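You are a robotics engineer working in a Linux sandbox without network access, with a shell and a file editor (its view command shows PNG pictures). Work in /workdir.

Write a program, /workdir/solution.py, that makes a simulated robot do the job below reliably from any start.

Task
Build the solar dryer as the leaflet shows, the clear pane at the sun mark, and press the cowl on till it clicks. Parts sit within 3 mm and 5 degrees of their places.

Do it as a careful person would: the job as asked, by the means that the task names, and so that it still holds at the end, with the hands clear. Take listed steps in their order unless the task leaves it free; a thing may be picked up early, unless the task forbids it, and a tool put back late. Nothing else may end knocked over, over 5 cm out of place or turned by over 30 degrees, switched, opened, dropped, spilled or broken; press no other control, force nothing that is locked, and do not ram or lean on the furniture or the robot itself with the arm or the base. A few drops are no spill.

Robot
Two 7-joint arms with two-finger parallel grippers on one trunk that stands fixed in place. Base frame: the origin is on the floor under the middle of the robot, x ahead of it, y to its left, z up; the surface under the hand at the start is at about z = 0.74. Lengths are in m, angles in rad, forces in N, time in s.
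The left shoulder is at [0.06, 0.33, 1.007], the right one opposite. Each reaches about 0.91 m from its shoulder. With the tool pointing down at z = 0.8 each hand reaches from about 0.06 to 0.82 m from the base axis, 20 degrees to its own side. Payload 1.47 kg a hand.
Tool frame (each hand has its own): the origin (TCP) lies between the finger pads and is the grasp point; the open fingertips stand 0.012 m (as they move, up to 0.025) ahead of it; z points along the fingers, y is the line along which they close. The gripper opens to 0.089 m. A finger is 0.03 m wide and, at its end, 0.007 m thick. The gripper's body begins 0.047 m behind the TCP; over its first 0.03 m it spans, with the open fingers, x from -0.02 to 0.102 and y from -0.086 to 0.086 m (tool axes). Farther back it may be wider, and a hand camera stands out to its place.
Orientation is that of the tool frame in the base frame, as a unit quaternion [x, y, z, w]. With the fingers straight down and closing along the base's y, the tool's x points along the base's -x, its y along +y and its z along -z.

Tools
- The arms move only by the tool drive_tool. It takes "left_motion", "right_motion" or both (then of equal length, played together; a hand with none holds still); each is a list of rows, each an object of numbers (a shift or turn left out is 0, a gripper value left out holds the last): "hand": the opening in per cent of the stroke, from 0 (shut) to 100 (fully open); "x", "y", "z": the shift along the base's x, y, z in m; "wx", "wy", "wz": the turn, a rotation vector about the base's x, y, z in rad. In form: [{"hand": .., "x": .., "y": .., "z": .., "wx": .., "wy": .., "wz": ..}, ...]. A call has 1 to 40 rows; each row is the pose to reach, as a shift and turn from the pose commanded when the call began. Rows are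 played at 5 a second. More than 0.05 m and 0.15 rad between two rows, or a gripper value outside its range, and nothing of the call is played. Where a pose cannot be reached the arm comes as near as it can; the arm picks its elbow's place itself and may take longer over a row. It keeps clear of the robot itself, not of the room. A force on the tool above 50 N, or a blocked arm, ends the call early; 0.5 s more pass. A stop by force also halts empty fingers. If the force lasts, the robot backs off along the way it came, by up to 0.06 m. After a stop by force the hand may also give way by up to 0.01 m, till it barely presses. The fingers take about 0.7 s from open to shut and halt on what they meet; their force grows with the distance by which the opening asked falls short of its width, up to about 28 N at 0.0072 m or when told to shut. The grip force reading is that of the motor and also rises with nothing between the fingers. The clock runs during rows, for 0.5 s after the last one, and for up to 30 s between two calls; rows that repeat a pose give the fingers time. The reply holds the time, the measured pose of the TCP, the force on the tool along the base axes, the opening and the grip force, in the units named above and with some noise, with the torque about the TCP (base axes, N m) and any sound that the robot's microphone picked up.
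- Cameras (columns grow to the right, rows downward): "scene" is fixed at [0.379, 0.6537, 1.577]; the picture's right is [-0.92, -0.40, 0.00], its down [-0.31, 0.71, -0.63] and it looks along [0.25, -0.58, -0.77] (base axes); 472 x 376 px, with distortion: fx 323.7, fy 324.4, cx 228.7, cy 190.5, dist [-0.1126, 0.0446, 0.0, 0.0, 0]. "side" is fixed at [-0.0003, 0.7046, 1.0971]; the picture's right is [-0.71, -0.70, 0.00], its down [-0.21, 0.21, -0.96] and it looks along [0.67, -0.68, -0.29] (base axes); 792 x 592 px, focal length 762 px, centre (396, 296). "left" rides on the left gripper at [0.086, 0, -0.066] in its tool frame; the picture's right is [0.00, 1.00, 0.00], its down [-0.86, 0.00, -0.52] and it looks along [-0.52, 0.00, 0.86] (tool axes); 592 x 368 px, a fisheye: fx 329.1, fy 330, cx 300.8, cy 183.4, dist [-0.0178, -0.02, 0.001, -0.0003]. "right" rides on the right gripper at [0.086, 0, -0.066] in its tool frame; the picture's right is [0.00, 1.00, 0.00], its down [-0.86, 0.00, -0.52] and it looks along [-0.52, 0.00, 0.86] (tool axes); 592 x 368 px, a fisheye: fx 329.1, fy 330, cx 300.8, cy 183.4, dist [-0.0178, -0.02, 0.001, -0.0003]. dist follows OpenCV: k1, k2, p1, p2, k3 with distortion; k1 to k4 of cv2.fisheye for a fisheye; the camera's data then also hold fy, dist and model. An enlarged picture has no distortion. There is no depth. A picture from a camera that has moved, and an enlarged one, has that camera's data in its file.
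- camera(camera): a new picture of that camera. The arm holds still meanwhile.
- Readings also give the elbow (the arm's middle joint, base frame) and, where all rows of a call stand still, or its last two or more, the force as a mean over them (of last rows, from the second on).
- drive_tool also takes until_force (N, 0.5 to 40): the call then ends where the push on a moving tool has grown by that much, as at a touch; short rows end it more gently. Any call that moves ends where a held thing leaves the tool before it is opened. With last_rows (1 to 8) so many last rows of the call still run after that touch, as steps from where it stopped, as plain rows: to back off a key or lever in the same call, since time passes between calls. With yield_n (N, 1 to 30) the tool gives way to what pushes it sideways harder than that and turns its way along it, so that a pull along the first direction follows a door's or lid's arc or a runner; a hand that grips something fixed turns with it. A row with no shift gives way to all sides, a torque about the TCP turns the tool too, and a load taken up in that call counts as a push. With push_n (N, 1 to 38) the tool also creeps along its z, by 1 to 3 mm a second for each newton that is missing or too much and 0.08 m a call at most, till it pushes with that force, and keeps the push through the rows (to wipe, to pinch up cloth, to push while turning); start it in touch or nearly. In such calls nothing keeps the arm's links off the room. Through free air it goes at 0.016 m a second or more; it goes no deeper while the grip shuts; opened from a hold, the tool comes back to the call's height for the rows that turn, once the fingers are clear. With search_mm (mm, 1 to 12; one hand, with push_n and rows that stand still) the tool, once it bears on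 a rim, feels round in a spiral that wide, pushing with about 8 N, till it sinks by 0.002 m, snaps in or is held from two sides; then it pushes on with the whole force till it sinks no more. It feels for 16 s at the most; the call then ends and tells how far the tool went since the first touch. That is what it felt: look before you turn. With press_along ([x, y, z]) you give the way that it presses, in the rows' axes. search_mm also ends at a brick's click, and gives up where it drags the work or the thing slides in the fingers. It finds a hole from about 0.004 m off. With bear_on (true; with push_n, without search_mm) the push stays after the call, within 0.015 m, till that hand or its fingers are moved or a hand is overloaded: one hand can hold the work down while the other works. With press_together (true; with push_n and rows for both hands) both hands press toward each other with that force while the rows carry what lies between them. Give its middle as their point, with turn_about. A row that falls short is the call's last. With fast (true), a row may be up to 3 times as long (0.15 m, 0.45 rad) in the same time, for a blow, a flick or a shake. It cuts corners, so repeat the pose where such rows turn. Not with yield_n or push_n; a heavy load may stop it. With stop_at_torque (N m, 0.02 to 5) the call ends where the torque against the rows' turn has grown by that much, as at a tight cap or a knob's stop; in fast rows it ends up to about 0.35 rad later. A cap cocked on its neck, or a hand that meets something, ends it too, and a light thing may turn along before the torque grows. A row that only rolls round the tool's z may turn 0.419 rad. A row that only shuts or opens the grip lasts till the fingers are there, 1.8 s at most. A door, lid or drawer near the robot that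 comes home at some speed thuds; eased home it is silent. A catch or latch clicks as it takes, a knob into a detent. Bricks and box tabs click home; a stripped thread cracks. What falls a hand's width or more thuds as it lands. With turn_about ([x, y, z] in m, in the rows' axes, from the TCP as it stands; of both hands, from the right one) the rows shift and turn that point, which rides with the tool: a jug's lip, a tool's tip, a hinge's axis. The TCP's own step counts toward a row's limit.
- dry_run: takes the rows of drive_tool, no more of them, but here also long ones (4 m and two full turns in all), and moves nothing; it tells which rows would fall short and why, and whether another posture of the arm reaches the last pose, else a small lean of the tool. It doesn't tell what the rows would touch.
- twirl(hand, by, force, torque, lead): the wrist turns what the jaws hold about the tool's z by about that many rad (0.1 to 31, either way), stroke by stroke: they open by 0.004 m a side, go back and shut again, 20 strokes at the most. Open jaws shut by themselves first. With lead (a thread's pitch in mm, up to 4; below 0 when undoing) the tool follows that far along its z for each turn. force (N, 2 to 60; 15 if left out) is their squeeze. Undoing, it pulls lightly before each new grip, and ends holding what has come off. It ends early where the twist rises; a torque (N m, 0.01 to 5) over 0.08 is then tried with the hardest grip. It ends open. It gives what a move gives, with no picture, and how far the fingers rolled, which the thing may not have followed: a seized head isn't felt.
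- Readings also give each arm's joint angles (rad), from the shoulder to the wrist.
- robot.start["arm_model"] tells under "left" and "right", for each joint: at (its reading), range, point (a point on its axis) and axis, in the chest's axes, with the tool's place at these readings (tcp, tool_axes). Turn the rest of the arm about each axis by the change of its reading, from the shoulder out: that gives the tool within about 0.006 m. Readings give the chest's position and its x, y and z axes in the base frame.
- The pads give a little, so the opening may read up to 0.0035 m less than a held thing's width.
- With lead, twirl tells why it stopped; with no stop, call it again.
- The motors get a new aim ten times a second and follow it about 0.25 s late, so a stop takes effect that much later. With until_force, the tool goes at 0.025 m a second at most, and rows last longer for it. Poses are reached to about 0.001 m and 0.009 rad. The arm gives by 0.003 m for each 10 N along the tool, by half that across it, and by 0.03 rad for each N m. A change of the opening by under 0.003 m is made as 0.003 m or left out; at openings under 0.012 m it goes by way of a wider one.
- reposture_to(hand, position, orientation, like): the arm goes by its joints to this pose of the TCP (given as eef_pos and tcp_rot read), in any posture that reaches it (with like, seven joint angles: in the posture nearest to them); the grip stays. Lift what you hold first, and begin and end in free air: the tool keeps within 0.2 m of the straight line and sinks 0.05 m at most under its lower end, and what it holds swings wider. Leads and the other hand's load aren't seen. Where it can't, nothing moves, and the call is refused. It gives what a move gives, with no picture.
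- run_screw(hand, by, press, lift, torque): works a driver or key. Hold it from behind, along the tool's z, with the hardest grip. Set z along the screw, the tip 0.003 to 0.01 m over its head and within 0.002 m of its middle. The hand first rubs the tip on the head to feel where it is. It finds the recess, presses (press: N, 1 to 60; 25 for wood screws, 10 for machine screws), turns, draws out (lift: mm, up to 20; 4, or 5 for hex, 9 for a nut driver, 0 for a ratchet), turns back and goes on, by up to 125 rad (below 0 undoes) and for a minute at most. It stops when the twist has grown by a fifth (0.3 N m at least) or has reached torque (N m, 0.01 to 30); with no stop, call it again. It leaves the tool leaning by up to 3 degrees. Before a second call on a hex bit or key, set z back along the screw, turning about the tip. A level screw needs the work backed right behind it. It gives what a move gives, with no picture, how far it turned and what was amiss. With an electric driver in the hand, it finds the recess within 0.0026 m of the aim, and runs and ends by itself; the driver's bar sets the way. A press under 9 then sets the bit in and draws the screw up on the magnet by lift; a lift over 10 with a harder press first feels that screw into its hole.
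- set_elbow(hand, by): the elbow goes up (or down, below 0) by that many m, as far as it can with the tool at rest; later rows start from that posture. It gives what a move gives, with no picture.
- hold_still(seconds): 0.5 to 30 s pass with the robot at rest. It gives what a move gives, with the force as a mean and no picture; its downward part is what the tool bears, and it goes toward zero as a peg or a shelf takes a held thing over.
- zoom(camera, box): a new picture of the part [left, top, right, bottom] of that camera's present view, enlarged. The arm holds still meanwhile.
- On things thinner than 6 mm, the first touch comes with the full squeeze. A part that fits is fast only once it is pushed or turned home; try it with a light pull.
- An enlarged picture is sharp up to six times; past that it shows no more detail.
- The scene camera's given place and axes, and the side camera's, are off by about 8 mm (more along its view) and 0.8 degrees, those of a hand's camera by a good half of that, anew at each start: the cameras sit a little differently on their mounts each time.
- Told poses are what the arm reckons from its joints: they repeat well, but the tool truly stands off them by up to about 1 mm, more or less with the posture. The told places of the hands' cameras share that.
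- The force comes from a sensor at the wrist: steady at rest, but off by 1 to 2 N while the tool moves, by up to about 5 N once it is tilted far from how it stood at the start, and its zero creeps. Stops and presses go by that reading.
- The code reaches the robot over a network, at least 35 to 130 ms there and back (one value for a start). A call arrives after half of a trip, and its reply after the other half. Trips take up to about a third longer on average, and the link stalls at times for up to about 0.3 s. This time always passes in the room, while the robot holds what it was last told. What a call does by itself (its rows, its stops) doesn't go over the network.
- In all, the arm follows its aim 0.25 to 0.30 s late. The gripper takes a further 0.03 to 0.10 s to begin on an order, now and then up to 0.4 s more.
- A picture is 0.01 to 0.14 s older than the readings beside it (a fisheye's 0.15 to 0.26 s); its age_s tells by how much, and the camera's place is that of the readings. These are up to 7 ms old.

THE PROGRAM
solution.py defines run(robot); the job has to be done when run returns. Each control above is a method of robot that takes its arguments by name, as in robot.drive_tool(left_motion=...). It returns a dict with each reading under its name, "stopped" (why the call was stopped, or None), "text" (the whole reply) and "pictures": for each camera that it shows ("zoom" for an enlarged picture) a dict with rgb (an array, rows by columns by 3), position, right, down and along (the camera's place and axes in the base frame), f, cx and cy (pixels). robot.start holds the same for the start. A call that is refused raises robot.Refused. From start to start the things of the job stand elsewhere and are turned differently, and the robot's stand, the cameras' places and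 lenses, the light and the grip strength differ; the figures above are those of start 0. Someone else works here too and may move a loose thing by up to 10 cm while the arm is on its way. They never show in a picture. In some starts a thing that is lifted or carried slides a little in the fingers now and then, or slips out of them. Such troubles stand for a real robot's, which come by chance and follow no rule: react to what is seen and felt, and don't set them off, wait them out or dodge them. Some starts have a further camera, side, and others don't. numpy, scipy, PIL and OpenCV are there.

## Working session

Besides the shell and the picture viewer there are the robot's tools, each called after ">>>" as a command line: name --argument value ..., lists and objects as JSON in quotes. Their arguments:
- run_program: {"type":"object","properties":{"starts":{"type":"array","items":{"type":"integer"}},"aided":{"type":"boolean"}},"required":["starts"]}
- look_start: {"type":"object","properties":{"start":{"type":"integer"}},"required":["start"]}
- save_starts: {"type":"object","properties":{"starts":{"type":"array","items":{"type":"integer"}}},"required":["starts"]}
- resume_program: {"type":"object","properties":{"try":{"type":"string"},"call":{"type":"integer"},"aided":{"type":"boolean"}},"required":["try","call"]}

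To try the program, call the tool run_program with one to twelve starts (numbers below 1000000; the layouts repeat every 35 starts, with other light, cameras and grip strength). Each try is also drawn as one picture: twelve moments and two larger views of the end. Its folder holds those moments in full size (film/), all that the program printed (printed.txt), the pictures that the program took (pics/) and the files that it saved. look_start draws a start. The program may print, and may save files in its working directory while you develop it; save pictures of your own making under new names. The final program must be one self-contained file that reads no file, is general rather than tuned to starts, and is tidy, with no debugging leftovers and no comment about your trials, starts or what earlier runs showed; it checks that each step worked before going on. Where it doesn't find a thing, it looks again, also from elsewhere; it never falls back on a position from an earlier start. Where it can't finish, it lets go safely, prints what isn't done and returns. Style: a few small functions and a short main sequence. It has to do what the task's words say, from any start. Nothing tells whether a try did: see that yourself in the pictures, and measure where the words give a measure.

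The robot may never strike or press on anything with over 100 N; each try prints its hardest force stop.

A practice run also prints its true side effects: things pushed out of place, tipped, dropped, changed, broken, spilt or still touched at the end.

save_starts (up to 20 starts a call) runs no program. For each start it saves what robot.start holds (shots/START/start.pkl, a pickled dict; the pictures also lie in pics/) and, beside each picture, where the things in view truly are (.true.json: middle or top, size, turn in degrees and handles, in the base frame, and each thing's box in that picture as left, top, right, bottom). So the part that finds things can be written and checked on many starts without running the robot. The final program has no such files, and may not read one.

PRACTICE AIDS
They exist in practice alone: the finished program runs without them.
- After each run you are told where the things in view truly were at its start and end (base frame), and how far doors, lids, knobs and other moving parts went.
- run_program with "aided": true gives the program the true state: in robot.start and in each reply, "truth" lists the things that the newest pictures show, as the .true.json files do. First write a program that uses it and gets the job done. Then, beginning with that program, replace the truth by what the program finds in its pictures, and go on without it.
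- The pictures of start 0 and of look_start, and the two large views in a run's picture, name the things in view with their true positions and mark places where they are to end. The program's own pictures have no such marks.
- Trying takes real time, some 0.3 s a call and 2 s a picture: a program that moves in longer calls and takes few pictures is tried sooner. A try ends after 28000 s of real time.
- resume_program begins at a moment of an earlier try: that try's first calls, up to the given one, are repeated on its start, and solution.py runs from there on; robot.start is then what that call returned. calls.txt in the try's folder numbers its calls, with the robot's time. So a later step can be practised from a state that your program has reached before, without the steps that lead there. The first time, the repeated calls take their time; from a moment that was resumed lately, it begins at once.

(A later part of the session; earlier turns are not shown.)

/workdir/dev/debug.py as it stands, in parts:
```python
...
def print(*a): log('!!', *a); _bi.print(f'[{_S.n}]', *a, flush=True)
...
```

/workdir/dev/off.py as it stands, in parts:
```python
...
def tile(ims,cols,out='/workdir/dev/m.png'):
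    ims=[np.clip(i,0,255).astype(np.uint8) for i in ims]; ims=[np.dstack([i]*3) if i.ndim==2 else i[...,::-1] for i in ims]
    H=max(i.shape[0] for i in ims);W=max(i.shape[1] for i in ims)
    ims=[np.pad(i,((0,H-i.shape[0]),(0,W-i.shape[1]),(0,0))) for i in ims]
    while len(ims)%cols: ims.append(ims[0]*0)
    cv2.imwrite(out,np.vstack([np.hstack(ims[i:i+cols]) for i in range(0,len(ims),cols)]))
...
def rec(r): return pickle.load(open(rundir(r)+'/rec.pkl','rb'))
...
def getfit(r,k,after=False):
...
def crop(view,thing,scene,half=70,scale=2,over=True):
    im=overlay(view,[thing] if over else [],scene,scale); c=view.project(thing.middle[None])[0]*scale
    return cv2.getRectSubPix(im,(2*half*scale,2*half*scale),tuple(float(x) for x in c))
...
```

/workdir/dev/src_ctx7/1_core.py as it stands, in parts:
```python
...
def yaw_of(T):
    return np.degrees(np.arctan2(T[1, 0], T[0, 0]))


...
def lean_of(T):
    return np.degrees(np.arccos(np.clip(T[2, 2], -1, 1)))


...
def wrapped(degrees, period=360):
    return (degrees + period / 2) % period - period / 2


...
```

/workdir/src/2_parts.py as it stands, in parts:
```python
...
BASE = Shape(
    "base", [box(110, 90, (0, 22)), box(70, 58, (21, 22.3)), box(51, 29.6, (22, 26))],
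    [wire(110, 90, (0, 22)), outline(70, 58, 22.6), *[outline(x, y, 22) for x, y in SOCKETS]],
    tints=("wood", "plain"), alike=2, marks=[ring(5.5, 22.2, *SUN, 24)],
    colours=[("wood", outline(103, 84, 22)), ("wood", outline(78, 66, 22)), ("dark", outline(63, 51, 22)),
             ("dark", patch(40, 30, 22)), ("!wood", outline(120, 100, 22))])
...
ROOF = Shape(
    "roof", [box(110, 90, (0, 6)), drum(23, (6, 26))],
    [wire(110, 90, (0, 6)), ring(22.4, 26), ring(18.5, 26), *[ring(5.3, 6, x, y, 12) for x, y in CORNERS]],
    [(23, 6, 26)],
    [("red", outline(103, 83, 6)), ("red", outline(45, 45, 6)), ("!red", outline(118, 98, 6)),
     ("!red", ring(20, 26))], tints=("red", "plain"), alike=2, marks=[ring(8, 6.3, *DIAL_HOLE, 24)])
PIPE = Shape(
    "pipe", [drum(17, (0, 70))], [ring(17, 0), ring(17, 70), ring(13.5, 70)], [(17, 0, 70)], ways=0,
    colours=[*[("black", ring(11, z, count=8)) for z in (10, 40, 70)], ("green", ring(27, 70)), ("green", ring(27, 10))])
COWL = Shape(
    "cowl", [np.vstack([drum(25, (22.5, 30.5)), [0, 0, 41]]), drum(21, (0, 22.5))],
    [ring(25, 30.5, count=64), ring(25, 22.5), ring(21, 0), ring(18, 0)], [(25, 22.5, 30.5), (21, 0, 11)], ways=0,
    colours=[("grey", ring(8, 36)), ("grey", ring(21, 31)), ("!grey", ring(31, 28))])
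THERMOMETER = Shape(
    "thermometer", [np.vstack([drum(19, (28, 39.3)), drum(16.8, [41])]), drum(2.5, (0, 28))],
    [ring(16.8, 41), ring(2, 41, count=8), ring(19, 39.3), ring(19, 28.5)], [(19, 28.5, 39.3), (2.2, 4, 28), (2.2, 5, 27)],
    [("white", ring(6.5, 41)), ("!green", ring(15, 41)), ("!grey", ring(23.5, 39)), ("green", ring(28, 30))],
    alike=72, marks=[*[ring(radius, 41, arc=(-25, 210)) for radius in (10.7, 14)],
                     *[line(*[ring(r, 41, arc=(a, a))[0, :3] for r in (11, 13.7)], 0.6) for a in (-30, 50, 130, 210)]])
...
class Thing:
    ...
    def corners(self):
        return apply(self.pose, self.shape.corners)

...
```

```bash
cd /workdir; cat dev/l.sh; cat dev/p.py; cat dev/v.py; cat dev/off.py; ls runs/025_start53; grep -v 'fit#' runs/025_start53/log.txt | cut -c1-200 | grep -v 'plan .* None' | head -120
```

```text
#!/bin/bash
# usage: l.sh run [from-call] [to-call] : compact log
d=$(ls -d /workdir/runs/*$1 | tail -1)
awk -v a=${2:-0} -v b=${3:-99999} '{n=substr($1,2)+0; if ($1 !~ /^\[/ || (n>=a && n<=b)) print}' $d/log.txt | cut -c1-150 | sed 's/  */ /g; s/-0\.0\b/0/g; s/ 0\.0\b/ 0/g'
# usage: p.py run cols scale call...   : raw pictures by call number
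exec(open('/workdir/dev/off.py').read())
r=sys.argv[1]; calls=[int(l.split()[0]) for l in open(rundir(r)+'/calls.txt') if l.split()[3] in('camera','zoom')]
P=picfiles(r); s=float(sys.argv[3]); ims=[]
for c in sys.argv[4:]:
    im=cv2.imread(P[calls.index(int(c))])[...,::-1]; ims.append(cv2.resize(im,None,fx=s,fy=s,interpolation=cv2.INTER_AREA))
tile(ims,int(sys.argv[2]))
# usage: v.py cols scale run:fit[a|b] ...
exec(open('/workdir/dev/off.py').read())
ims=[]
for a in sys.argv[3:]:
    r,k=a.split(':'); ims+=fitpics(r,int(k.rstrip('ab')),float(sys.argv[2]),'b' not in k,'a' in k)
tile(ims,int(sys.argv[1]))
import pickle,glob,sys,types
src=''.join(open(f).read()+'\n' for f in sorted(glob.glob('/workdir/src/[1-9]_*.py')))
exec(compile(src,'sol','exec'),globals())
np.set_printoptions(precision=2,suppress=True,linewidth=200)
class FakeRobot:
    def __init__(s,start): s.start=start
def loadrun(f):
    d=pickle.load(open(f,'rb')); r=FakeRobot(d['start'])
    d['arms']={h:Arm(r,h) for h in('left','right')}
    d['S']=[View(p,d['arms'][h]) for h,p in d['survey']]
    d['C']=[View(p,d['arms'][h]) for h,p in d['cal']]
    return d
RUNS=sorted(glob.glob('/workdir/runs/*/data.pkl'))
def tile(ims,cols,out='/workdir/dev/m.png'):
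    ims=[np.clip(i,0,255).astype(np.uint8) for i in ims]; ims=[np.dstack([i]*3) if i.ndim==2 else i[...,::-1] for i in ims]
    H=max(i.shape[0] for i in ims);W=max(i.shape[1] for i in ims)
    ims=[np.pad(i,((0,H-i.shape[0]),(0,W-i.shape[1]),(0,0))) for i in ims]
    while len(ims)%cols: ims.append(ims[0]*0)
    cv2.imwrite(out,np.vstack([np.hstack(ims[i:i+cols]) for i in range(0,len(ims),cols)]))
def overlay(view, things, scene=(), scale=1):
    im=np.clip(view.image*(110/view.image.mean())**.7,0,255).astype(np.uint8)
    if scale!=1: im=cv2.resize(im,None,fx=scale,fy=scale,interpolation=cv2.INTER_CUBIC)
    eye=view.eye[:3,3]
    for t in things:
        P=apply(t.pose,t.shape.edges_from(apply(inv(t.pose),eye))[:,:3]); seen=np.ones(len(P),bool)
        for o in {*scene,t,*view.hands}: seen&=~o.hides(P,eye,-0.0003 if o is t else 0.001)
        for u in (view.project(P[seen])+.5)*scale-.5:
            if abs(u).max()<5000: cv2.circle(im,tuple(int(x) for x in np.round(u*16)),12,(0,255,255),-1,cv2.LINE_AA,4)
    return im
def truths(d,name): return [t for t in d['truth'] if name in t['name']]
def tpose(t): return flat(*t['centre'][:2],t['foot_top_z'][0],t['yaw'])
def calib(arm, views, base):
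    marks, start = BASE.corners, base.pose
    seen=[]
    for v in views:
        base.pose=start
        s1=fit([v],base,[base],(20,20,12,.5,.5,4))
        s2=fit([v],base,[base],(3,3,3,2,2,1))
        seen.append((v,v.project(base.corners),s2))
    def res(x):
        T=start@flat(x[6],x[7],0,x[8])
        return np.concatenate([(v.project(apply(T,marks),v.told@pose(x[:3],x[3:6]))-uv).ravel() for v,uv,s in seen]+[x[:6]/0.01])
    r=least_squares(res,np.zeros(9),loss='soft_l1',x_scale='jac'); x=r.x
    arm.eye_error=pose(x[:3],x[3:6]); base.pose=start@flat(x[6],x[7],0,x[8])
def show(T): return np.r_[T[:3,3]*1000,np.degrees(Rotation.from_matrix(T[:3,:3]).as_euler('xyz'))].round(2)
def parfit(views, make, params, T0, others=(), reaches=(14,10,6,4,3,3), free=(3,3,3,1,1,1)):
    """make(**params)->Shape ; per-view pose + shared params"""
    names=list(params); x=np.r_[[params[k] for k in names],np.zeros(6*len(views))].astype(float); K=len(names)
    x0=x[:K].copy(); sig=np.tile(np.r_[np.array(free[:3])*MM,np.radians(free[3:])],len(views))
    T0=T0 if isinstance(T0,list) else [T0]*len(views)
    def Tv(x,i): y=x[K+6*i:K+6*i+6]; return T0[i]@pose(y[:3],y[3:])
    cache={}
    def sh(x):
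        k=tuple(x[:K])
        if k not in cache: cache[k]=make(**dict(zip(names,x[:K])))
        return cache[k]
    def pts(x,i):
        T=Tv(x,i); e=sh(x).edges_from(apply(inv(T0[i]),views[i].eye[:3,3])); return apply(T,e[:,:3]),e[:,3:]@T[:3,:3].T
    for reach in reaches:
        M=[]
        for i,v in enumerate(views):
            P,D=pts(x,i); t=Thing(sh(x),Tv(x,i)); eye=v.eye[:3,3]; uv=v.project(P)
            seen=v.inside(uv)&~t.hides(P,eye,-.0003)
            for o in [*others,*v.hands]: seen&=~o.hides(P,eye,.001)
            al=v.project(P+1e-5*D)-uv; al/=np.linalg.norm(al,axis=1,keepdims=True); ac=al[:,::-1]*[-1,1]
            steps=np.arange(-2*reach-2,2*reach+3)[None,:,None]/2
            strip=np.mean([v.sample((uv+k*al)[:,None]+steps*ac[:,None]) for k in range(-3,4)],0)
            c=np.linalg.norm(strip[:,4:]-strip[:,:-4],axis=2); off=(np.arange(1,c.shape[1]-1)-c.shape[1]//2)/2
            pk=np.where((c[:,1:-1]>=c[:,:-2])&(c[:,1:-1]>c[:,2:]),np.minimum(c[:,1:-1],40),0)
            b=np.argmax(pk/(1+(off/(reach/2))**2),1); r=np.arange(len(b))
            a_,b_,c_=c[r,b],c[r,b+1],c[r,b+2]; o=off[b]+np.clip((a_-c_)/(a_-2*b_+c_-1e-9),-1,1)/4
            M.append((uv+ac*o[:,None],ac,seen&(pk[r,b]>7)))
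        def f(x): return np.concatenate([((v.project(pts(x,i)[0])-q)*n).sum(1)[ok] for i,(v,(q,n,ok)) in enumerate(zip(views,M))]+[x[K:]/sig,(x[:K]-x0)/8])
        r=least_squares(f,x,loss='cauchy',f_scale=max(.4,reach/6),x_scale='jac',max_nfev=15,diff_step=None); x=r.x
    print({k:round(float(v),2) for k,v in zip(names,x)},'med',np.median(abs(r.fun)).round(2),'inl',(abs(r.fun)<1).mean().round(2))
    for i in range(len(views)): print('   ',show(inv(T0[i])@Tv(x,i)))
    return [overlay(v,[Thing(sh(x),Tv(x,i))],others) for i,v in enumerate(views)]
def fixed_line(a,b,pitch=5):
    a,b=np.array(a,float),np.array(b,float); L=np.linalg.norm(b-a); n=10
    return np.hstack([a+(b-a)*((np.arange(n)[:,None]+.75)/(n+.5)),np.tile((b-a)/L,(n,1))])
import json
def loadpic(png,arm):
    j=json.load(open(png[:-4]+'.json')); j['rgb']=cv2.imread(png)[...,::-1].copy(); return View(j,arm)
def shot(s):
    st=pickle.load(open(f'/workdir/shots/{s}/start.pkl','rb')); r=FakeRobot(st); TT={}
    for c in ['scene','side','left','right']:
        try:
            for x in json.load(open(f'/workdir/shots/{s}/pics/000_{c}.true.json'))['things']: TT[x['name'],tuple(x['centre'])]=x
        except FileNotFoundError: pass
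    return {'truth':list(TT.values()),'arms':{h:Arm(r,h) for h in('left','right')},'start':st}
import os
if os.path.exists('/workdir/dev/m.png'): os.remove('/workdir/dev/m.png')
def truth_scene(d):
    S=[]
    for shape,n in((BASE,'dryer base'),(STONE,'heat stone'),(SIEVE,'drying sieve'),(ROOF,'dryer roof'),(PIPE,'chimney pipe'),(COWL,'chimney cowl'),(THERMOMETER,'stem thermo')):
        S+=[Thing(shape,tpose(t)) for t in truths(d,n)]
    P=sorted(truths(d,'post'),key=lambda t:t['centre'][0]); c=np.mean([t['centre'] for t in P],0)
    st=Thing(STAND,flat(c[0],c[1],TABLE,P[2]['yaw'])); S+=[st]+[Thing(s,l,st) for s,l in STAND_SLOTS]
    pn=truths(d,'clear')[0]; rk=Thing(RACK,flat(*pn['centre'][:2],TABLE,pn['yaw'])@flat(0,.026)); S+=[rk]+[Thing(s,l,rk) for s,l in RACK_SLOTS]
    return S
def vtcp(v): return v.told@inv(v.arm.mount)
SH={v.name:v for v in list(globals().values()) if isinstance(v,Shape)}
def rundir(r):
    return r if '/' in str(r) else sorted(glob.glob(f'/workdir/runs/*{r}'))[-1]
import functools as _ft
@_ft.cache
def rec(r): return pickle.load(open(rundir(r)+'/rec.pkl','rb'))
def picfiles(r): return sorted([f for f in glob.glob(rundir(r)+'/pics/*.png') if '/000_' not in f],key=lambda f:int(f.split('/')[-1].split('_')[0]))
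def getfit(r,k,after=False):
    f=rec(r)['fits'][k]; views=[]
    for v in f['views']:
        rgb=cv2.imread(picfiles(r)[v['n']-1])[...,::-1]
        V=View(dict(v['lens'],rgb=rgb),SimpleNamespace(eye_error=np.eye(4),side=v['side'])); V.told=v['eye']; V.n=v['n']
        V.hands=[Thing(hand_shape(w),T) for T,_,w in v['hands']]; views.append(V)
    ts=[Thing(SH[n],T.copy()) for n,T,c in f['scene']]
    for t,(n,T,c) in zip(ts,f['scene']):
        if c is not None: t.attach(ts[c])
    th=ts[f['thing']]
    if after: th.pose=f['result']
    return SimpleNamespace(views=views,thing=th,scene=ts,spread=f['spread'],about=f['about'],riders=f['riders'],score=f['score'],result=f['result'],n=f['n'])
def fitpics(r,k,scale=1,after=True,all=False):
    f=getfit(r,k,after); T=f.scene if all else [t for t in f.scene if t is f.thing or f.riders and t.rides_on(f.thing)]
    return [overlay(v,T,f.scene,scale) for v in f.views]
def getbench(r,k):
    f=getfit(r,k); b=Bench(FakeRobot(rec(r)['calls'][0][2])); b.things=f.scene; b.atlas=Atlas([]); g=rec(r).get('ground')
    if g is None: g=Atlas(f.views).ground(f.scene)
    b.table,b.heights=g
    return b,f
def crop(view,thing,scene,half=70,scale=2,over=True):
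    im=overlay(view,[thing] if over else [],scene,scale); c=view.project(thing.middle[None])[0]*scale
    return cv2.getRectSubPix(im,(2*half*scale,2*half*scale),tuple(float(x) for x in c))
def bestview(views,thing):
    return min(views,key=lambda v:np.linalg.norm(v.project(thing.middle[None])[0]-[296,150]))
calls.txt
film
film.png
log.txt
pics
printed.txt
rec.pkl
solution.py
[15 21s]   spot base 0.34 687.0 -66.3 740.0 -0.0 0.0 100.1 moved 1012
[28 45s] calibrate left True -3.7 -0.5 1.8 0.3 -0.4 -0.0 | base 688.9 -57.7 740.0 0.0 -0.0 -80.1
[41 66s] calibrate right True 0.9 2.5 -8.7 0.1 0.2 -0.2 | base 688.2 -57.9 740.0 0.0 -0.0 -80.1
[41 66s]   spot roof 0.28 707.4 -371.0 740.0 -0.0 -0.0 11.4 moved 1089
[41 66s]   spot rack 0.35 653.6 205.7 740.0 0.0 0.0 -2.5 moved 1009
[41 66s]   spot stand 0.34 717.9 361.2 740.0 0.0 -0.0 2.8 moved 1092
[41 66s]   spot sieve 0.67 491.9 -198.9 740.0 0.0 0.0 104.9 moved 911
[41 66s]   spot sieve 0.67 467.7 111.2 740.0 0.0 0.0 78.9 moved 882
[41 66s]   spot stone 0.47 490.1 307.6 740.0 0.0 0.0 149.8 moved 939
[41 66s]   spot cowl 0.58 481.6 -548.0 740.0 -0.0 0.0 -0.0 moved 1039
[41 66s]   spot pipe 0.57 720.9 -567.6 740.0 0.0 -0.0 -0.0 moved 1179
[41 66s]   spot thermometer 0.30 455.7 -321.5 740.0 -0.0 0.0 -0.1 moved 927
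[41 66s] site 550.0 -105.0 740.0 0.0 0.0 -90.0 ['sieve']
[41 66s]   plan table right cost 0.21 pick [ 538. -174.  773.] hd 105 tilt 10 put [ 625. -625.  773.] hd 60
[41 66s]   plan table right cost 0.21 pick [ 538. -174.  773.] hd 105 tilt 10 put [ 625. -625.  773.] hd 60
[43 92s]   plan table right cost 0.06 pick [ 537. -175.  773.] hd 105 tilt 10 put [ 625. -625.  773.] hd 60
[51 106s] !! Trying again: the sieve was not gripped.
[77 155s]   examine#64 sieve 0.60 from [ 439. -148.  743.] to [ 438. -148.  741.] lean 1
[77 155s]   FOUND sieve True [ 438. -148.  749.] lean 0 yaw 105 truth [ 439. -149.  749.] tilt 0 yaw -75.0
[77 155s] site 625.0 -75.0 740.0 0.0 0.0 -90.0 []
[77 155s]   plan table right cost 0.17 pick [688. -58. 785.] hd 100 tilt 0 put [625. -75. 785.] hd 90
[80 164s]   plan table right cost 0.02 pick [688. -58. 785.] hd 100 tilt 0 put [625. -75. 785.] hd 90
[87 178s]   took, width 0.0601
[95 190s] site 624.6 -74.6 740.0 -0.0 0.0 -90.0 []
[95 190s] MOUNT stone
[95 190s]   plan stone left cost 0.63 pick [488. 309. 772.] hd -30 tilt 10 put [625. -72. 795.] hd -90
[100 199s]   plan stone left cost 0.48 pick [488. 308. 772.] hd -31 tilt 10 put [625. -72. 795.] hd -90
[105 210s]   took, width 0.048
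[106 211s]   way [488 308 833] [496  58 833] [496  58 833] [625 -72 833]
[110 219s]   lookout 15 397.2 -74.8 898.6 180.0 -79.0 -0.0
[121 237s]   IN stone True rel goal -0.0 0.3 -0.5 -0.0 -0.0 -0.1 F [ 0.3  0.7 -1.5] calls 6
[126 241s]   SEATED stone True 0.1 0.3 0.0 -0.0 -0.1 -0.1
[128 248s] MOUNT post
[128 248s]   plan post left cost 1.12 pick [635. 371. 891.] hd -87 tilt 50 put [ 677. -160.  893.] hd 0
[132 254s]   plan post left cost 1.46 pick [636. 344. 891.] hd 93 tilt 50 put [ 691. -146.  893.] hd -90
[136 264s]   plan post left cost 1.31 pick [635. 343. 891.] hd 93 tilt 50 put [ 691. -146.  893.] hd -90
[141 275s]   took, width 0.0239
[143 278s]   drawn load 0.70
[143 278s]   way [636 343 939] [638 321 939] [ 638  321 1055] [ 659   82 1055] [ 659   82 1007] [ 661   60 1007] [661  60 939] [663  38 939] [663  38 939] [ 687 -120  939] [ 691 -146  939]
[154 296s]   lookout 21 529.5 -225.5 1014.0 -180.0 29.0 -140.0
[162 311s]   IN post True rel goal -0.3 -0.3 0.6 0.2 0.1 0.3 F [-0.1  0.3  1.1] calls 4
[167 315s]   SEATED post True -0.3 -0.4 0.5 0.1 0.1 0.2
[168 321s] MOUNT post
[168 321s]   plan post left cost 1.19 pick [690. 351. 892.] hd 93 tilt 26 put [691.  19. 895.] hd -90
[173 329s]   plan post left cost 1.09 pick [690. 368. 892.] hd -87 tilt 26 put [683.  11. 895.] hd -0
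[175 335s]   plan post left cost 0.94 pick [689. 368. 892.] hd -87 tilt 26 put [683.  11. 895.] hd -0
[180 345s]   took, width 0.0239
[182 348s]   drawn load 0.50
[182 348s]   way [689 368 937] [687 369 937] [686 370 937] [686 370 937] [686 346 937] [ 686  346 1057] [ 683   83 1057] [ 683   83 1008] [ 683   59 1008] [683  59 937] [682  11 937]
[193 364s]   lookout 20 629.5 -196.5 1014.8 -180.0 29.0 -100.0
[201 379s]   IN post True rel goal -0.7 0.2 0.5 0.1 0.3 -0.0 F [-0.4  1.4  1.2] calls 4
[206 384s]   SEATED post True -0.3 0.1 0.5 0.0 -0.0 0.1
[207 389s] MOUNT post
[207 389s]   plan post left cost 0.61 pick [792. 365. 892.] hd 3 tilt 26 put [561.  18. 894.] hd -90
[207 389s]   plan post left cost 0.26 pick [739. 362. 892.] hd 3 tilt 18 put [561.  16. 894.] hd -90
[207 389s]   plan post left cost 0.16 pick [739. 362. 892.] hd 3 tilt 18 put [ 555. -160.  894.] hd -0
[210 394s]   plan post left cost 0.01 pick [739. 362. 892.] hd 2 tilt 18 put [ 555. -160.  894.] hd -0
[215 404s]   took, width 0.0239
[217 408s]   drawn load 0.60
[217 408s]   way [739 362 957] [731 339 957] [ 731  339 1056] [ 643   83 1056] [ 643   83 1007] [ 635   60 1007] [635  60 957] [587 -79 957] [587 -79 957] [ 567 -130  957] [ 555 -160  957]
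[228 424s]   lookout 4 632.9 -341.4 932.5 -180.0 -79.0 100.0
[240 442s]   IN post True rel goal -0.3 -0.1 1.0 -0.2 -0.1 -0.2 F [-0.2  1.4  1.1] calls 7
[245 446s]   SEATED post True -0.5 -0.1 0.8 -0.2 0.0 -0.1
[247 452s] MOUNT post
[247 452s]   plan post left cost 0.33 pick [792. 364. 892.] hd 3 tilt 26 put [561.  18. 894.] hd -90
[250 457s]   plan post left cost 0.14 pick [792. 364. 892.] hd 3 tilt 26 put [553.  10. 894.] hd -0
[255 467s]   took, width 0.0239
[257 471s]   drawn load 0.60
[257 471s]   way [792 364 947] [754 173 947] [ 754  173 1077] [ 732   67 1077] [ 732   67 1077] [ 643   38 1077] [643  38 947] [553  10 947]
[265 487s]   lookout 15 622.6 -198.2 1014.4 180.0 29.0 -80.0
[276 504s]   IN post True rel goal -0.3 0.7 0.6 0.2 -0.1 -0.1 F [-0.9  1.2  0.9] calls 7
[281 510s]   SEATED post True -0.2 0.0 0.5 -0.1 -0.1 0.0
[282 515s] MOUNT right runner wall
[282 515s]   plan left runner wall left cost 0.16 pick [645. 127. 879.] hd -4 tilt 18 put [621.  10. 896.] hd 0
[282 515s]   plan None left cost 0.15 pick [657. 285. 883.] hd -3 tilt 3 put [657. 285. 883.] hd -3
[285 520s]   plan None left cost 0.00 pick [660. 285. 883.] hd -2 tilt 4 put [660. 285. 883.] hd -2
[290 531s]   took, width 0.004
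[292 535s]   drawn load 0.80
[292 535s]   meet right seat False cost 0.00 626.1 -68.0 1074.9 90.0 60.0 180.0 grip -0.0 -0.0 -0.8 0.0 -0.0 180.0
[294 537s] REFUSED reposture_to it found no way there; nothing moved
[296 540s] REFUSED reposture_to it found no way there; nothing moved
[316 583s]   HANDED to right 0.004
[316 583s]   meet left seat False cost 0.00 626.1 -68.0 1074.9 90.0 60.0 180.0 grip 0.0 0.0 136.8 180.0 0.0 0.0
[334 622s]   HANDED to left 0.004
[334 622s]   meet right seat False cost 0.00 626.1 -68.0 1074.9 90.0 60.0 180.0 grip -0.0 -0.0 -0.8 0.0 -0.0 180.0
[352 660s]   HANDED to right 0.004
[352 660s]   meet left seat False cost 0.00 626.1 -68.0 1074.9 90.0 60.0 180.0 grip 0.0 0.0 136.8 180.0 0.0 0.0
[370 695s] REFUSED reposture_to it found no way there; nothing moved
[371 695s] REFUSED reposture_to it found no way there; nothing moved
[375 703s]   HANDED to left 0.004
[375 703s]   meet right seat False cost 0.00 626.1 -68.0 1074.9 90.0 60.0 180.0 grip -0.0 -0.0 -0.8 0.0 -0.0 180.0
[393 741s]   HANDED to right 0.004
[393 741s]   meet left seat False cost 0.00 626.1 -68.0 1074.9 90.0 60.0 180.0 grip 0.0 0.0 136.8 180.0 0.0 0.0
[411 780s]   HANDED to left 0.004
[411 780s] !! Trying again: the right runner wall could not be gripped the right way.
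[412 781s]   plan place left cost 0.00 pick [ 547.  170. 1113.] hd 0 tilt 25 put [658. 285. 883.] hd -2
[412 781s]   way [ 547  170 1058] [ 589  259 1058] [589 259 939] [603 289 939] [603 289 939] [659 288 939]
[456 838s]   IN place False rel goal -0.6 1.3 2.2 -0.1 -0.1 -0.1 F [ 0.2 -0.4  0.6] calls 38
[456 838s]   plan table left cost 0.00 pick [658. 287. 885.] hd -3 tilt 4 put [475. 240. 877.] hd 0
[456 838s]   way [657 287 927] [506 263 927] [506 263 927] [475 240 927]
[468 858s] MOUNT right runner wall
[468 858s]   plan right runner wall right cost 0.33 pick [469. 240. 873.] hd 0 tilt 18 put [ 619. -160.  896.] hd 0
[471 862s]   spot runner wall 0.28 475.2 349.1 740.0 -0.0 -0.0 -6.6 moved 109
[472 862s]   plan None left cost 0.15 pick [475. 346. 877.] hd 0 tilt 0 put [475. 346. 877.] hd 0
[476 869s]   spot runner wall 0.14 533.9 324.6 740.0 0.0 -0.0 86.3 moved 63
[497 909s]   examine#223 runner wall 0.64 from [476. 333. 763.] to [476. 332. 763.] lean 90
[497 909s]   FOUND runner wall True [476. 332. 753.] lean 90 yaw 0 truth [475. 333. 752.] tilt 90 yaw -180.0
[497 909s]   plan None left cost 1.28 pick [476. 409. 775.] hd 0 tilt 52 put [476. 409. 775.] hd 0
[499 919s]   plan None left cost 1.13 pick [477. 411. 775.] hd 0 tilt 52 put [477. 411. 775.] hd 0
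[505 934s]   took, width 0.004
[506 936s]   meet right seat False cost 0.00 624.6 -68.0 1074.9 90.0 60.0 180.0 grip -0.0 -0.0 -0.8 0.0 -0.0 180.0
[524 977s]   HANDED to right 0.004
[524 977s]   meet left seat False cost 0.00 624.6 -68.0 1074.9 90.0 60.0 180.0 grip 0.0 0.0 136.8 180.0 0.0 0.0
[542 1015s]   HANDED to left 0.004
[542 1015s]   meet right seat False cost 0.00 624.6 -68.0 1074.9 90.0 60.0 180.0 grip -0.0 -0.0 -0.8 0.0 -0.0 180.0
[560 1055s]   HANDED to right 0.004
[560 1055s]   meet left seat False cost 0.00 624.6 -68.0 1074.9 90.0 60.0 180.0 grip 0.0 0.0 136.8 180.0 0.0 0.0
[578 1094s]   HANDED to left 0.004
[578 1094s]   meet right seat False cost 0.00 624.6 -68.0 1074.9 90.0 60.0 180.0 grip -0.0 -0.0 -0.8 0.0 -0.0 180.0
[596 1132s]   HANDED to right 0.004
```

```bash
cd /workdir; dev/l.sh 025_start52 500 760 | grep -v 'plan .* None' | cut -c1-170 | head -120
```

```text
[500 919s] took, width 0.0495
[501 920s] way [ 711 -488 805] [ 703 -449 805] [ 698 -426 805] [ 698 -426 805] [ 635 -226 805] [ 635 -226 861] [ 614 -159 861] [ 614 -159 98
[512 935s] lookout 16 482.2 146.6 1092.1 180.0 29.0 120.0
[516 941s] fit#340 base + rl 0.30 d= 0.3 -0.1 0 0 0 0
[516 941s] fit#341 base + r 0.61 d= 0 0 0.1 0 0.1 -0.1
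[516 941s] fit#342 base + l 0.46 d= -0.6 -1.2 -1.9 -0.3 -0.2 0
[516 941s] fit#343 pipe rl 0.45 d= -0.1 0 0 0 0 0
[516 941s] fit#344 roof rl 0.57 d= 0 0 0 0 0 0.1
[516 941s] fit#345.. best cowl 0.62 d= 0.2 1.0 1.0 0.6 -0.3 0
[520 951s] IN cowl True rel goal 0.7 -0.1 1.0 0.2 -0.2 0 F [-0.6 0.5 0.1] calls 4
[531 968s] PRESS False
[540 986s] TEXT heard: snap
[542 989s] PRESS True
[543 993s] MOUNT thermometer
[543 993s] plan thermometer right cost 2.76 pick [ 869. -387. 798.] hd 38 tilt 44 put [525. -57. 941.] hd -10
[548 1000s] fit#349 thermometer + r 0.70 d= -1.4 0.9 0 0 0 -0.5
[548 1000s] fit#350 thermometer + r 0.71 d= 0 0 0 0 0 -0.1
[548 1000s] plan thermometer right cost 2.58 pick [ 869. -385. 798.] hd 36 tilt 36 put [527. -58. 942.] hd -10
[551 1005s] fit#351 thermometer + r 0.79 d= -0.3 0.1 0 0 0 -0.3
[551 1005s] fit#352 thermometer + r 0.79 d= 0 0 0 0 0 -0.1
[553 1010s] took, width 0.0375
[554 1012s] way [ 868 -384 969] [ 836 -395 969] [ 817 -401 969] [ 817 -401 969] [ 634 -184 969] [ 588 -130 969] [ 588 -130 1015] [ 573 -112 10
[565 1028s] lookout 14 521.8 136.1 1057.1 180.0 29.0 100.0
[569 1033s] fit#353 base + rl 0.34 d= -2.5 -0.1 0 0 0 0.2
[569 1033s] fit#354 base + r 0.67 d= 1.6 -0.6 -0.7 0.2 0.1 0
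[569 1033s] fit#355 base + l 0.51 d= -0.2 0.5 -1.0 -0.3 -0.2 0
[569 1033s] fit#356 roof rl 0.59 d= 0 0.1 0.1 -0.1 0 0
[569 1033s] fit#357.. best thermometer 0.70 d= 0.1 0.1 2.1 0.1 0.6 0.2
[572 1040s] IN thermometer False rel goal 0 0 32.9 0.1 0.2 -0.1 F [-0.4 1. -2.2] calls 3
[576 1042s] fit#361 base + rl 0.33 d= -1.7 0.5 0 0 0 0
[576 1042s] fit#362 base + r 0.67 d= 1.9 -0.5 -0.9 0.2 0.2 0
[576 1042s] fit#363 base + l 0.51 d= -0.4 0.4 -0.9 -0.3 -0.2 0
[576 1042s] fit#364 roof rl 0.60 d= 0 0.1 0.1 -0.1 0 0
[576 1042s] fit#365.. best thermometer 0.72 d= 0 -0.3 -0.2 0.1 -0.2 0.1
[590 1062s] IN thermometer False rel goal 0.9 -0.4 2.7 0 -0.2 0 F [-0.4 0.5 -1.5] calls 14
[594 1064s] fit#369 base + rl 0.32 d= -2.3 0.3 0 0 0 -0.1
[594 1064s] fit#370 base + r 0.66 d= 1.8 -0.3 -1.2 0.2 0.2 0
[594 1064s] fit#371 base + l 0.50 d= 0.1 0.5 -0.8 -0.3 -0.3 0
[594 1064s] fit#372 roof rl 0.60 d= 0 0.1 0.1 -0.1 0 0
[594 1064s] fit#373.. best thermometer 0.72 d= 0.1 0.2 -0.3 0.1 0 0.2
[611 1087s] IN thermometer False rel goal -0.4 -0.5 2.5 -0.1 -0.1 -0.1 F [-0.8 0.6 -1.3] calls 17
[615 1090s] fit#377 base + rl 0.31 d= -2.2 0.2 0 0 0 -0.2
[615 1090s] fit#378 base + r 0.63 d= 1.7 -0.3 -1.4 0.3 0.1 0
[615 1090s] fit#379 base + l 0.51 d= 0.6 0.6 -0.7 -0.3 -0.3 0.1
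[615 1090s] fit#380 roof rl 0.60 d= 0 0.1 0.1 -0.1 0 0
[615 1090s] fit#381.. best thermometer 0.72 d= -0.4 0.4 -0.1 0.2 0.2 0.1
[628 1108s] IN thermometer False rel goal 0.8 -0.4 2.6 0 0.1 -0.3 F [-0.5 0.7 -1.3] calls 13
[629 1110s] !! Trying again: the thermometer did not go in.
[635 1121s] fit#385 base + l 0.35 d= -1.3 1.5 0 0 0 0.3
[635 1121s] fit#386 base + l 0.37 d= -0.1 0 0 0 0 0.1
[636 1121s] spot base 0.23 587.3 -15.4 740.0 0 0 -179.9 moved 29
[637 1121s] fit#390 base + l 0.17 d= 1.1 -0.5 0 0 0 0.1
[637 1121s] fit#391 base + l 0.18 d= 0.6 -0.3 0 0 0 -0.2
[659 1150s] spot base 0.30 565.6 1.9 740.0 0 0 -90.3 moved 2
[659 1150s] MOUNT thermometer
[659 1150s] plan thermometer right cost 2.33 pick [ 350. -520. 1150.] hd 0 tilt 25 put [526. -56. 940.] hd -10
[659 1150s] way [ 350 -520 935] [ 511 -453 935] [ 618 -408 935] [ 618 -408 935] [ 563 -197 935] [ 554 -161 935] [ 554 -161 1009] [ 536 -91 10
[670 1176s] lookout 14 521.8 137.5 1057.7 180.0 29.0 100.0
[674 1182s] fit#395 base + rl 0.32 d= -2.4 -0.6 0 0 0 0.1
[674 1182s] fit#396 base + r 0.62 d= 1.7 0 -1.5 0.3 0.1 0
[674 1182s] fit#397 base + l 0.51 d= 0.5 0.5 -0.6 -0.3 -0.3 0.1
[674 1182s] fit#398 roof rl 0.56 d= 0 0.1 0.1 -0.1 0 0
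[674 1182s] fit#399.. best thermometer 0.73 d= 0.4 -0.5 -0.1 0 0.4 0.1
[680 1191s] IN thermometer False rel goal -0.3 -0.3 33.6 0 0.2 -0.1 F [-0.7 0.9 -2.2] calls 6
[684 1193s] fit#403 base + rl 0.32 d= -1.8 -0.2 0 0 0 -0.1
[684 1193s] fit#404 base + r 0.60 d= 1.7 -0.1 -1.6 0.3 0.2 0
[684 1193s] fit#405 base + l 0.51 d= 0.7 0.8 -0.6 -0.2 -0.3 0.2
[684 1193s] fit#406 roof rl 0.60 d= -0.1 0.2 0.1 0 0 0
[684 1193s] fit#407.. best thermometer 0.73 d= -0.3 0.4 -0.1 0.2 -0.1 0.1
[700 1211s] IN thermometer False rel goal -0.2 -1.3 33.5 -0.1 0.2 -0.4 F [-0.8 0.5 -2.4] calls 16
[704 1214s] fit#411 base + rl 0.31 d= -1.6 0 0 0 0 0
[704 1214s] fit#412 base + r 0.63 d= 1.7 0.1 -1.8 0.3 0.1 0
[704 1214s] fit#413 base + l 0.51 d= 0.7 1.0 -0.6 -0.2 -0.3 0.2
[704 1214s] fit#414 roof rl 0.57 d= 0 0.2 0.1 -0.1 0 0
[704 1214s] fit#415.. best thermometer 0.73 d= -0.1 0 0 0 0.1 0
[720 1234s] IN thermometer False rel goal -0.2 -0.6 3.1 0 -0.1 0.1 F [-1.2 0.5 -0.5] calls 16
[724 1237s] fit#419 base + rl 0.32 d= -1.6 -0.4 0 0 0 -0.2
[724 1237s] fit#420 base + r 0.58 d= 1.7 -0.2 -2.1 0.3 0.2 0
[724 1237s] fit#421 base + l 0.50 d= 0.4 1.4 -0.1 -0.1 -0.3 0.3
[724 1237s] fit#422 roof rl 0.58 d= 0 0.1 0 -0.1 0 0
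[724 1237s] fit#423.. best thermometer 0.75 d= -0.3 -0.2 -0.5 0 0.4 0
```

```bash
cd /workdir; grep -h 'IN thermometer' runs/02[2-5]*/log.txt | cut -c1-130 | awk '{$1="";$2="";print}' | head -50; python dev/v.py 2 1 025_start52:373 025_start52:370
```

```text
  IN thermometer True rel goal 0.6 0.6 0.3 -0.0 0.1 -0.0 F [ 0.6 0.1 -0.5] calls 7
  IN thermometer True rel goal -0.2 1.1 -0.0 0.0 0.2 -0.1 F [1.1 2.2 3.8] calls 7
  IN thermometer True rel goal -0.5 1.3 0.0 0.1 -0.1 0.1 F [-0.3 0.3 0.3] calls 7
  IN thermometer True rel goal -0.3 0.3 0.2 0.3 -0.1 0.0 F [0.3 0.7 1.3] calls 7
  IN thermometer True rel goal -0.4 0.5 -0.0 0.3 -0.0 -0.1 F [-0.4 -0.8 0.3] calls 5
  IN thermometer True rel goal 0.5 0.5 0.4 0.3 -0.2 0.1 F [ 0. -0.4 0.5] calls 7
  IN thermometer True rel goal -0.6 0.7 -0.4 0.2 0.5 0.2 F [-0.8 0.6 -0.1] calls 7
  IN thermometer True rel goal 0.2 0.5 0.6 0.1 0.1 0.2 F [ 0.3 -0.7 0.1] calls 7
  IN thermometer True rel goal -0.3 0.4 0.3 0.0 0.2 -0.2 F [-0.1 -0.6 1. ] calls 7
  IN thermometer True rel goal -0.3 0.7 0.2 0.0 0.1 -0.1 F [ 0.2 -0.9 1.3] calls 7
  IN thermometer True rel goal 0.4 0.3 0.3 -0.0 0.1 -0.2 F [ 0.1 -0.5 0.4] calls 4
  IN thermometer True rel goal 0.4 0.6 0.4 -0.2 -0.2 -0.1 F [-0.6 -0.5 1.1] calls 7
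  IN thermometer True rel goal 0.1 -0.1 0.4 0.0 -0.1 -0.1 F [-0.2 0.2 0.9] calls 5
  IN thermometer True rel goal -0.5 0.0 0.6 -0.1 -0.1 -0.1 F [-0.7 -0.2 -1. ] calls 7
  IN thermometer True rel goal 0.2 0.2 1.3 1.1 0.1 -0.3 F [-0.2 0.4 2.1] calls 7
  IN thermometer True rel goal -0.1 0.8 1.2 0.1 -0.0 -0.0 F [-0.4 0.2 0.5] calls 7
  IN thermometer True rel goal 0.9 0.7 0.1 0.1 -0.2 0.1 F [-1. 0.5 4. ] calls 7
  IN thermometer True rel goal 0.6 0.5 0.4 0.0 -0.1 -0.1 F [ 0. -0.1 0.7] calls 7
  IN thermometer True rel goal 0.3 0.5 0.6 1.7 -0.0 0.1 F [-0.1 0.8 0.7] calls 7
  IN thermometer True rel goal -0.7 0.1 1.2 0.0 0.1 -0.1 F [ 0. 0.4 -0.2] calls 4
  IN thermometer True rel goal -0.1 0.0 0.4 0.2 0.0 -0.2 F [-0.2 -0.4 0.2] calls 4
  IN thermometer True rel goal 0.1 0.1 0.1 -0.0 -0.3 -0.0 F [-0.1 0.7 0.6] calls 5
  IN thermometer False rel goal -0.0 0.0 32.9 0.1 0.2 -0.1 F [-0.4 1. -2.2] calls 3
  IN thermometer False rel goal 0.9 -0.4 2.7 -0.0 -0.2 -0.0 F [-0.4 0.5 -1.5] calls 14
  IN thermometer False rel goal -0.4 -0.5 2.5 -0.1 -0.1 -0.1 F [-0.8 0.6 -1.3] calls 17
  IN thermometer False rel goal 0.8 -0.4 2.6 0.0 0.1 -0.3 F [-0.5 0.7 -1.3] calls 13
  IN thermometer False rel goal -0.3 -0.3 33.6 -0.0 0.2 -0.1 F [-0.7 0.9 -2.2] calls 6
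  IN thermometer False rel goal -0.2 -1.3 33.5 -0.1 0.2 -0.4 F [-0.8 0.5 -2.4] calls 16
  IN thermometer False rel goal -0.2 -0.6 3.1 -0.0 -0.1 0.1 F [-1.2 0.5 -0.5] calls 16
  IN thermometer False rel goal -0.9 2.0 33.6 0.0 -0.3 -0.2 F [-0.6 0.7 -1.7] calls 37
  IN thermometer False rel goal -0.5 0.1 32.9 0.1 0.3 0.1 F [-1. 0.3 -1.8] calls 6
  IN thermometer False rel goal 0.5 -1.0 32.8 -0.1 0.4 0.0 F [-0.9 0.4 -1.7] calls 12
  IN thermometer False rel goal -0.6 2.1 33.3 0.1 0.1 0.1 F [-0.3 0.7 -2. ] calls 39
  IN thermometer False rel goal -0.4 2.1 33.3 0.2 -0.2 0.2 F [-0.7 0.6 -2.1] calls 37
  IN thermometer False rel goal -0.1 0.0 33.8 0.1 0.2 0.1 F [-0.7 0.7 -1.4] calls 6
  IN thermometer False rel goal 0.3 -1.4 32.9 0.0 0.0 0.1 F [-0.7 0.8 -1.7] calls 15
  IN thermometer False rel goal -0.1 1.8 33.6 0.1 0.0 -0.1 F [-0.4 0.5 -1.6] calls 34
  IN thermometer False rel goal -1.2 1.7 34.0 -0.2 0.1 0.1 F [-0.3 0.5 -1.7] calls 36
  IN thermometer True rel goal -0.2 0.5 0.2 -0.2 -0.0 -0.1 F [ 0. -0.3 0.3] calls 7
  IN thermometer True rel goal 0.4 -0.0 0.1 -0.0 -0.1 -0.3 F [ 0.1 -0.7 1.3] calls 7
```

View /workdir/dev/m.png

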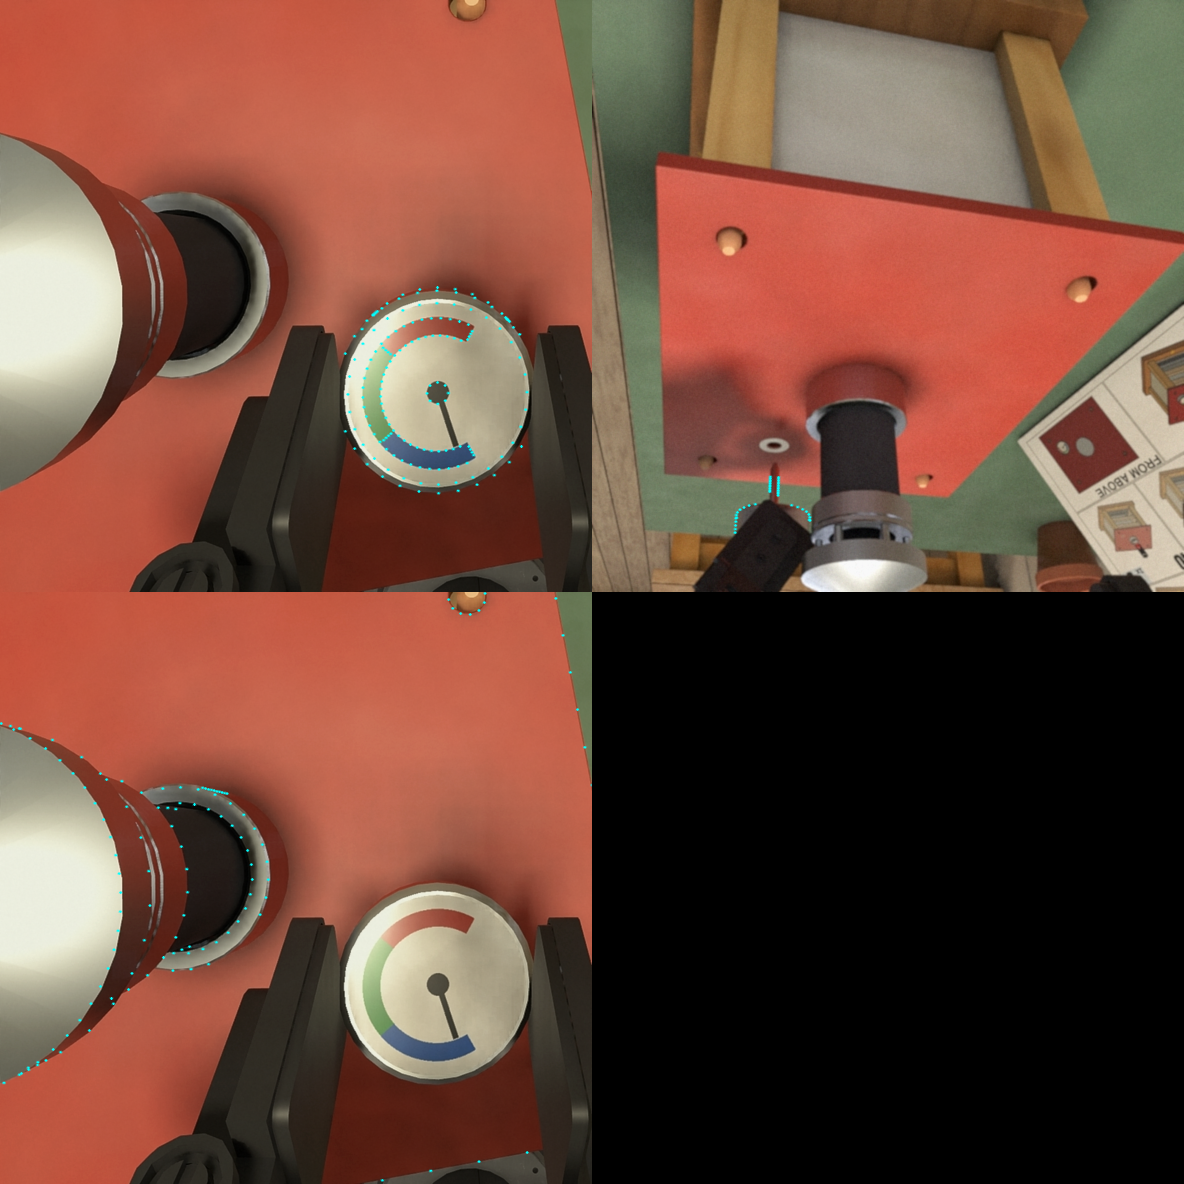

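```bash
cd /workdir; cat > dev/t18.py <<'E'
exec(open('/workdir/dev/off.py').read())
r=sys.argv[1]
for k in map(int,sys.argv[2:]):
    f=getfit(r,k,True); n=f.n
    tr=None
    for m in range(n,n-4,-1):
        t=rec(r)['calls'][m][2]
        if isinstance(t,dict) and t.get('truth'): tr=(tr or [])+t['truth']
    print('fit',k,'call',n,f.thing.shape.name)
    for th in f.scene:
        if th.shape in (ROOF,PIPE,COWL,THERMOMETER,BASE):
            c=[x for x in tr if th.shape.name.split()[-1] in x['name']]
            if c: print('   ',th.shape.name,(th.corners.mean(0)-c[0]['centre'])*1000, 'yaw',round(wrapped(yaw_of(th.pose)-c[0]['yaw'],180),1),'tilt',c[0]['tilt'],round(lean_of(th.pose),1), c[0]['centre'])
E
python dev/t18.py 025_start52 357 373 407
```

```text
fit 357 call 569 thermometer
    base [-1.03  0.85 -0.66] yaw 0.2 tilt 0 0.2 [0.566, 0.001, 0.753]
    roof [-1.9   0.23  0.92] yaw 0.1 tilt 0 0.1 [0.567, 0.001, 0.915]
    cowl [-1.33  0.18  1.94] yaw -65.9 tilt 0 0.2 [0.567, 0.002, 0.989]
    pipe [-1.89  0.14  0.16] yaw 67.1 tilt 0 0.2 [0.567, 0.002, 0.944]
    thermometer [-1.53 -1.32  1.38] yaw -0.2 tilt 5 0.8 [0.538, -0.058, 0.946]
fit 373 call 594 thermometer
    base [-1.1   1.18 -1.17] yaw 0.1 tilt 0 0.3 [0.566, 0.001, 0.753]
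    roof [-1.96 -0.57  0.58] yaw -0.0 tilt 0 0.1 [0.567, 0.002, 0.915]
    cowl [-1.3   0.39  1.6 ] yaw -66.0 tilt 0 0.2 [0.567, 0.002, 0.989]
    pipe [-1.92  0.35 -0.19] yaw 68.0 tilt 0 0.1 [0.567, 0.002, 0.944]
    thermometer [-1.42 -1.73  1.23] yaw 0.3 tilt 5 0.2 [0.537, -0.057, 0.942]
fit 407 call 684 thermometer
    base [-1.43  1.74 -1.64] yaw -0.2 tilt 0 0.3 [0.566, 0.001, 0.753]
    roof [-2.    0.14  0.27] yaw -0.3 tilt 0 0.2 [0.567, 0.002, 0.915]
    cowl [-1.21  0.12  1.29] yaw -66.3 tilt 0 0.1 [0.567, 0.003, 0.989]
    pipe [-1.91  0.06 -0.5 ] yaw 67.7 tilt 0 0.2 [0.567, 0.003, 0.944]
    thermometer [-1.88 -1.26  1.9 ] yaw -0.0 tilt 5 0.3 [0.537, -0.056, 0.942]
```

```bash
cd /workdir; cat > dev/t19.py <<'E'
exec(open('/workdir/dev/off.py').read())
ims=[]
for a in sys.argv[1:]:
    r,k=a.split(':'); f=getfit(r,int(k),True)
    ims+=[crop(f.views[1],f.thing,f.scene,60,4,False),crop(f.views[1],f.thing,f.scene,60,4)]
tile(ims,2)
E
python dev/t19.py 025_start52:373; grep -h 'best thermometer' runs/02[45]*/log.txt | head -0; for r in runs/02[345]_*; do echo -n "$r "; grep 'plan thermometer' $r/log.txt | tail -1 | cut -d' ' -f3- ; done
```

```text
runs/023_start17   plan thermometer right cost 2.76 pick [ 870. -387.  799.] hd 33 tilt 42 put [538. -57. 940.] hd -10
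runs/023_start19   plan thermometer right cost 0.80 pick [ 473. -337.  795.] hd -51 tilt 0 put [535. -60. 937.] hd -90
runs/023_start35   plan thermometer right cost 0.13 pick [ 752. -522.  798.] hd -11 tilt 18 put [ 457. -123.  940.] hd 45
runs/023_start38   plan thermometer right cost 0.36 pick [ 575. -384.  798.] hd -61 tilt 18 put [456. -30. 940.] hd 30
runs/023_start40   plan thermometer right cost 0.50 pick [ 507. -549.  798.] hd 51 tilt 18 put [ 508. -139.  940.] hd 120
runs/023_start42   plan thermometer right cost 0.51 pick [ 399. -522.  798.] hd -82 tilt 18 put [ 538. -175.  940.] hd 10
runs/023_start47 runs/023_start6 runs/024_start36   plan thermometer right cost 0.09 pick [ 572. -482.  798.] hd 60 tilt 18 put [ 516. -122.  940.] hd 59
runs/024_start37   plan thermometer right cost 0.76 pick [ 870. -454.  799.] hd -34 tilt 42 put [ 457. -162.  940.] hd 75
runs/024_start39   plan thermometer right cost 0.60 pick [ 658. -412.  798.] hd -141 tilt 18 put [530. -68. 940.] hd 65
runs/024_start41   plan thermometer left cost 0.06 pick [ 351.  520. 1150.] hd -0 tilt 25 put [ 530. -107.  940.] hd 30
runs/024_start43   plan thermometer left cost 0.15 pick [ 559.   15. 1187.] hd 72 tilt 40 put [ 530. -151.  939.] hd 16
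runs/024_start46   plan thermometer left cost 0.12 pick [ 503.   24. 1169.] hd 178 tilt 90 put [ 470. -153.  940.] hd 30
runs/024_start47   plan thermometer right cost 0.24 pick [ 506. -453.  798.] hd -85 tilt 18 put [516. -76. 940.] hd 30
runs/024_start6   plan thermometer left cost 0.09 pick [ 349.  520. 1150.] hd 0 tilt 25 put [ 531. -107.  940.] hd 30
runs/025_start48   plan thermometer right cost 0.12 pick [ 590. -495.  798.] hd 57 tilt 18 put [472. -76. 940.] hd 15
runs/025_start49   plan thermometer right cost 1.46 pick [ 908. -249.  799.] hd 20 tilt 42 put [520. -85. 940.] hd 90
runs/025_start50 runs/025_start51   plan thermometer right cost 0.76 pick [ 366. -531.  799.] hd 36 tilt 26 put [ 423. -120.  941.] hd -0
runs/025_start52   plan thermometer None
runs/025_start53 runs/025_start54   plan thermometer right cost 0.91 pick [ 474. -336.  797.] hd 129 tilt 10 put [549. -61. 939.] hd 90
runs/025_start72   plan thermometer right cost 0.95 pick [ 868. -464.  799.] hd 11 tilt 34 put [ 437. -144.  941.] hd 120
```

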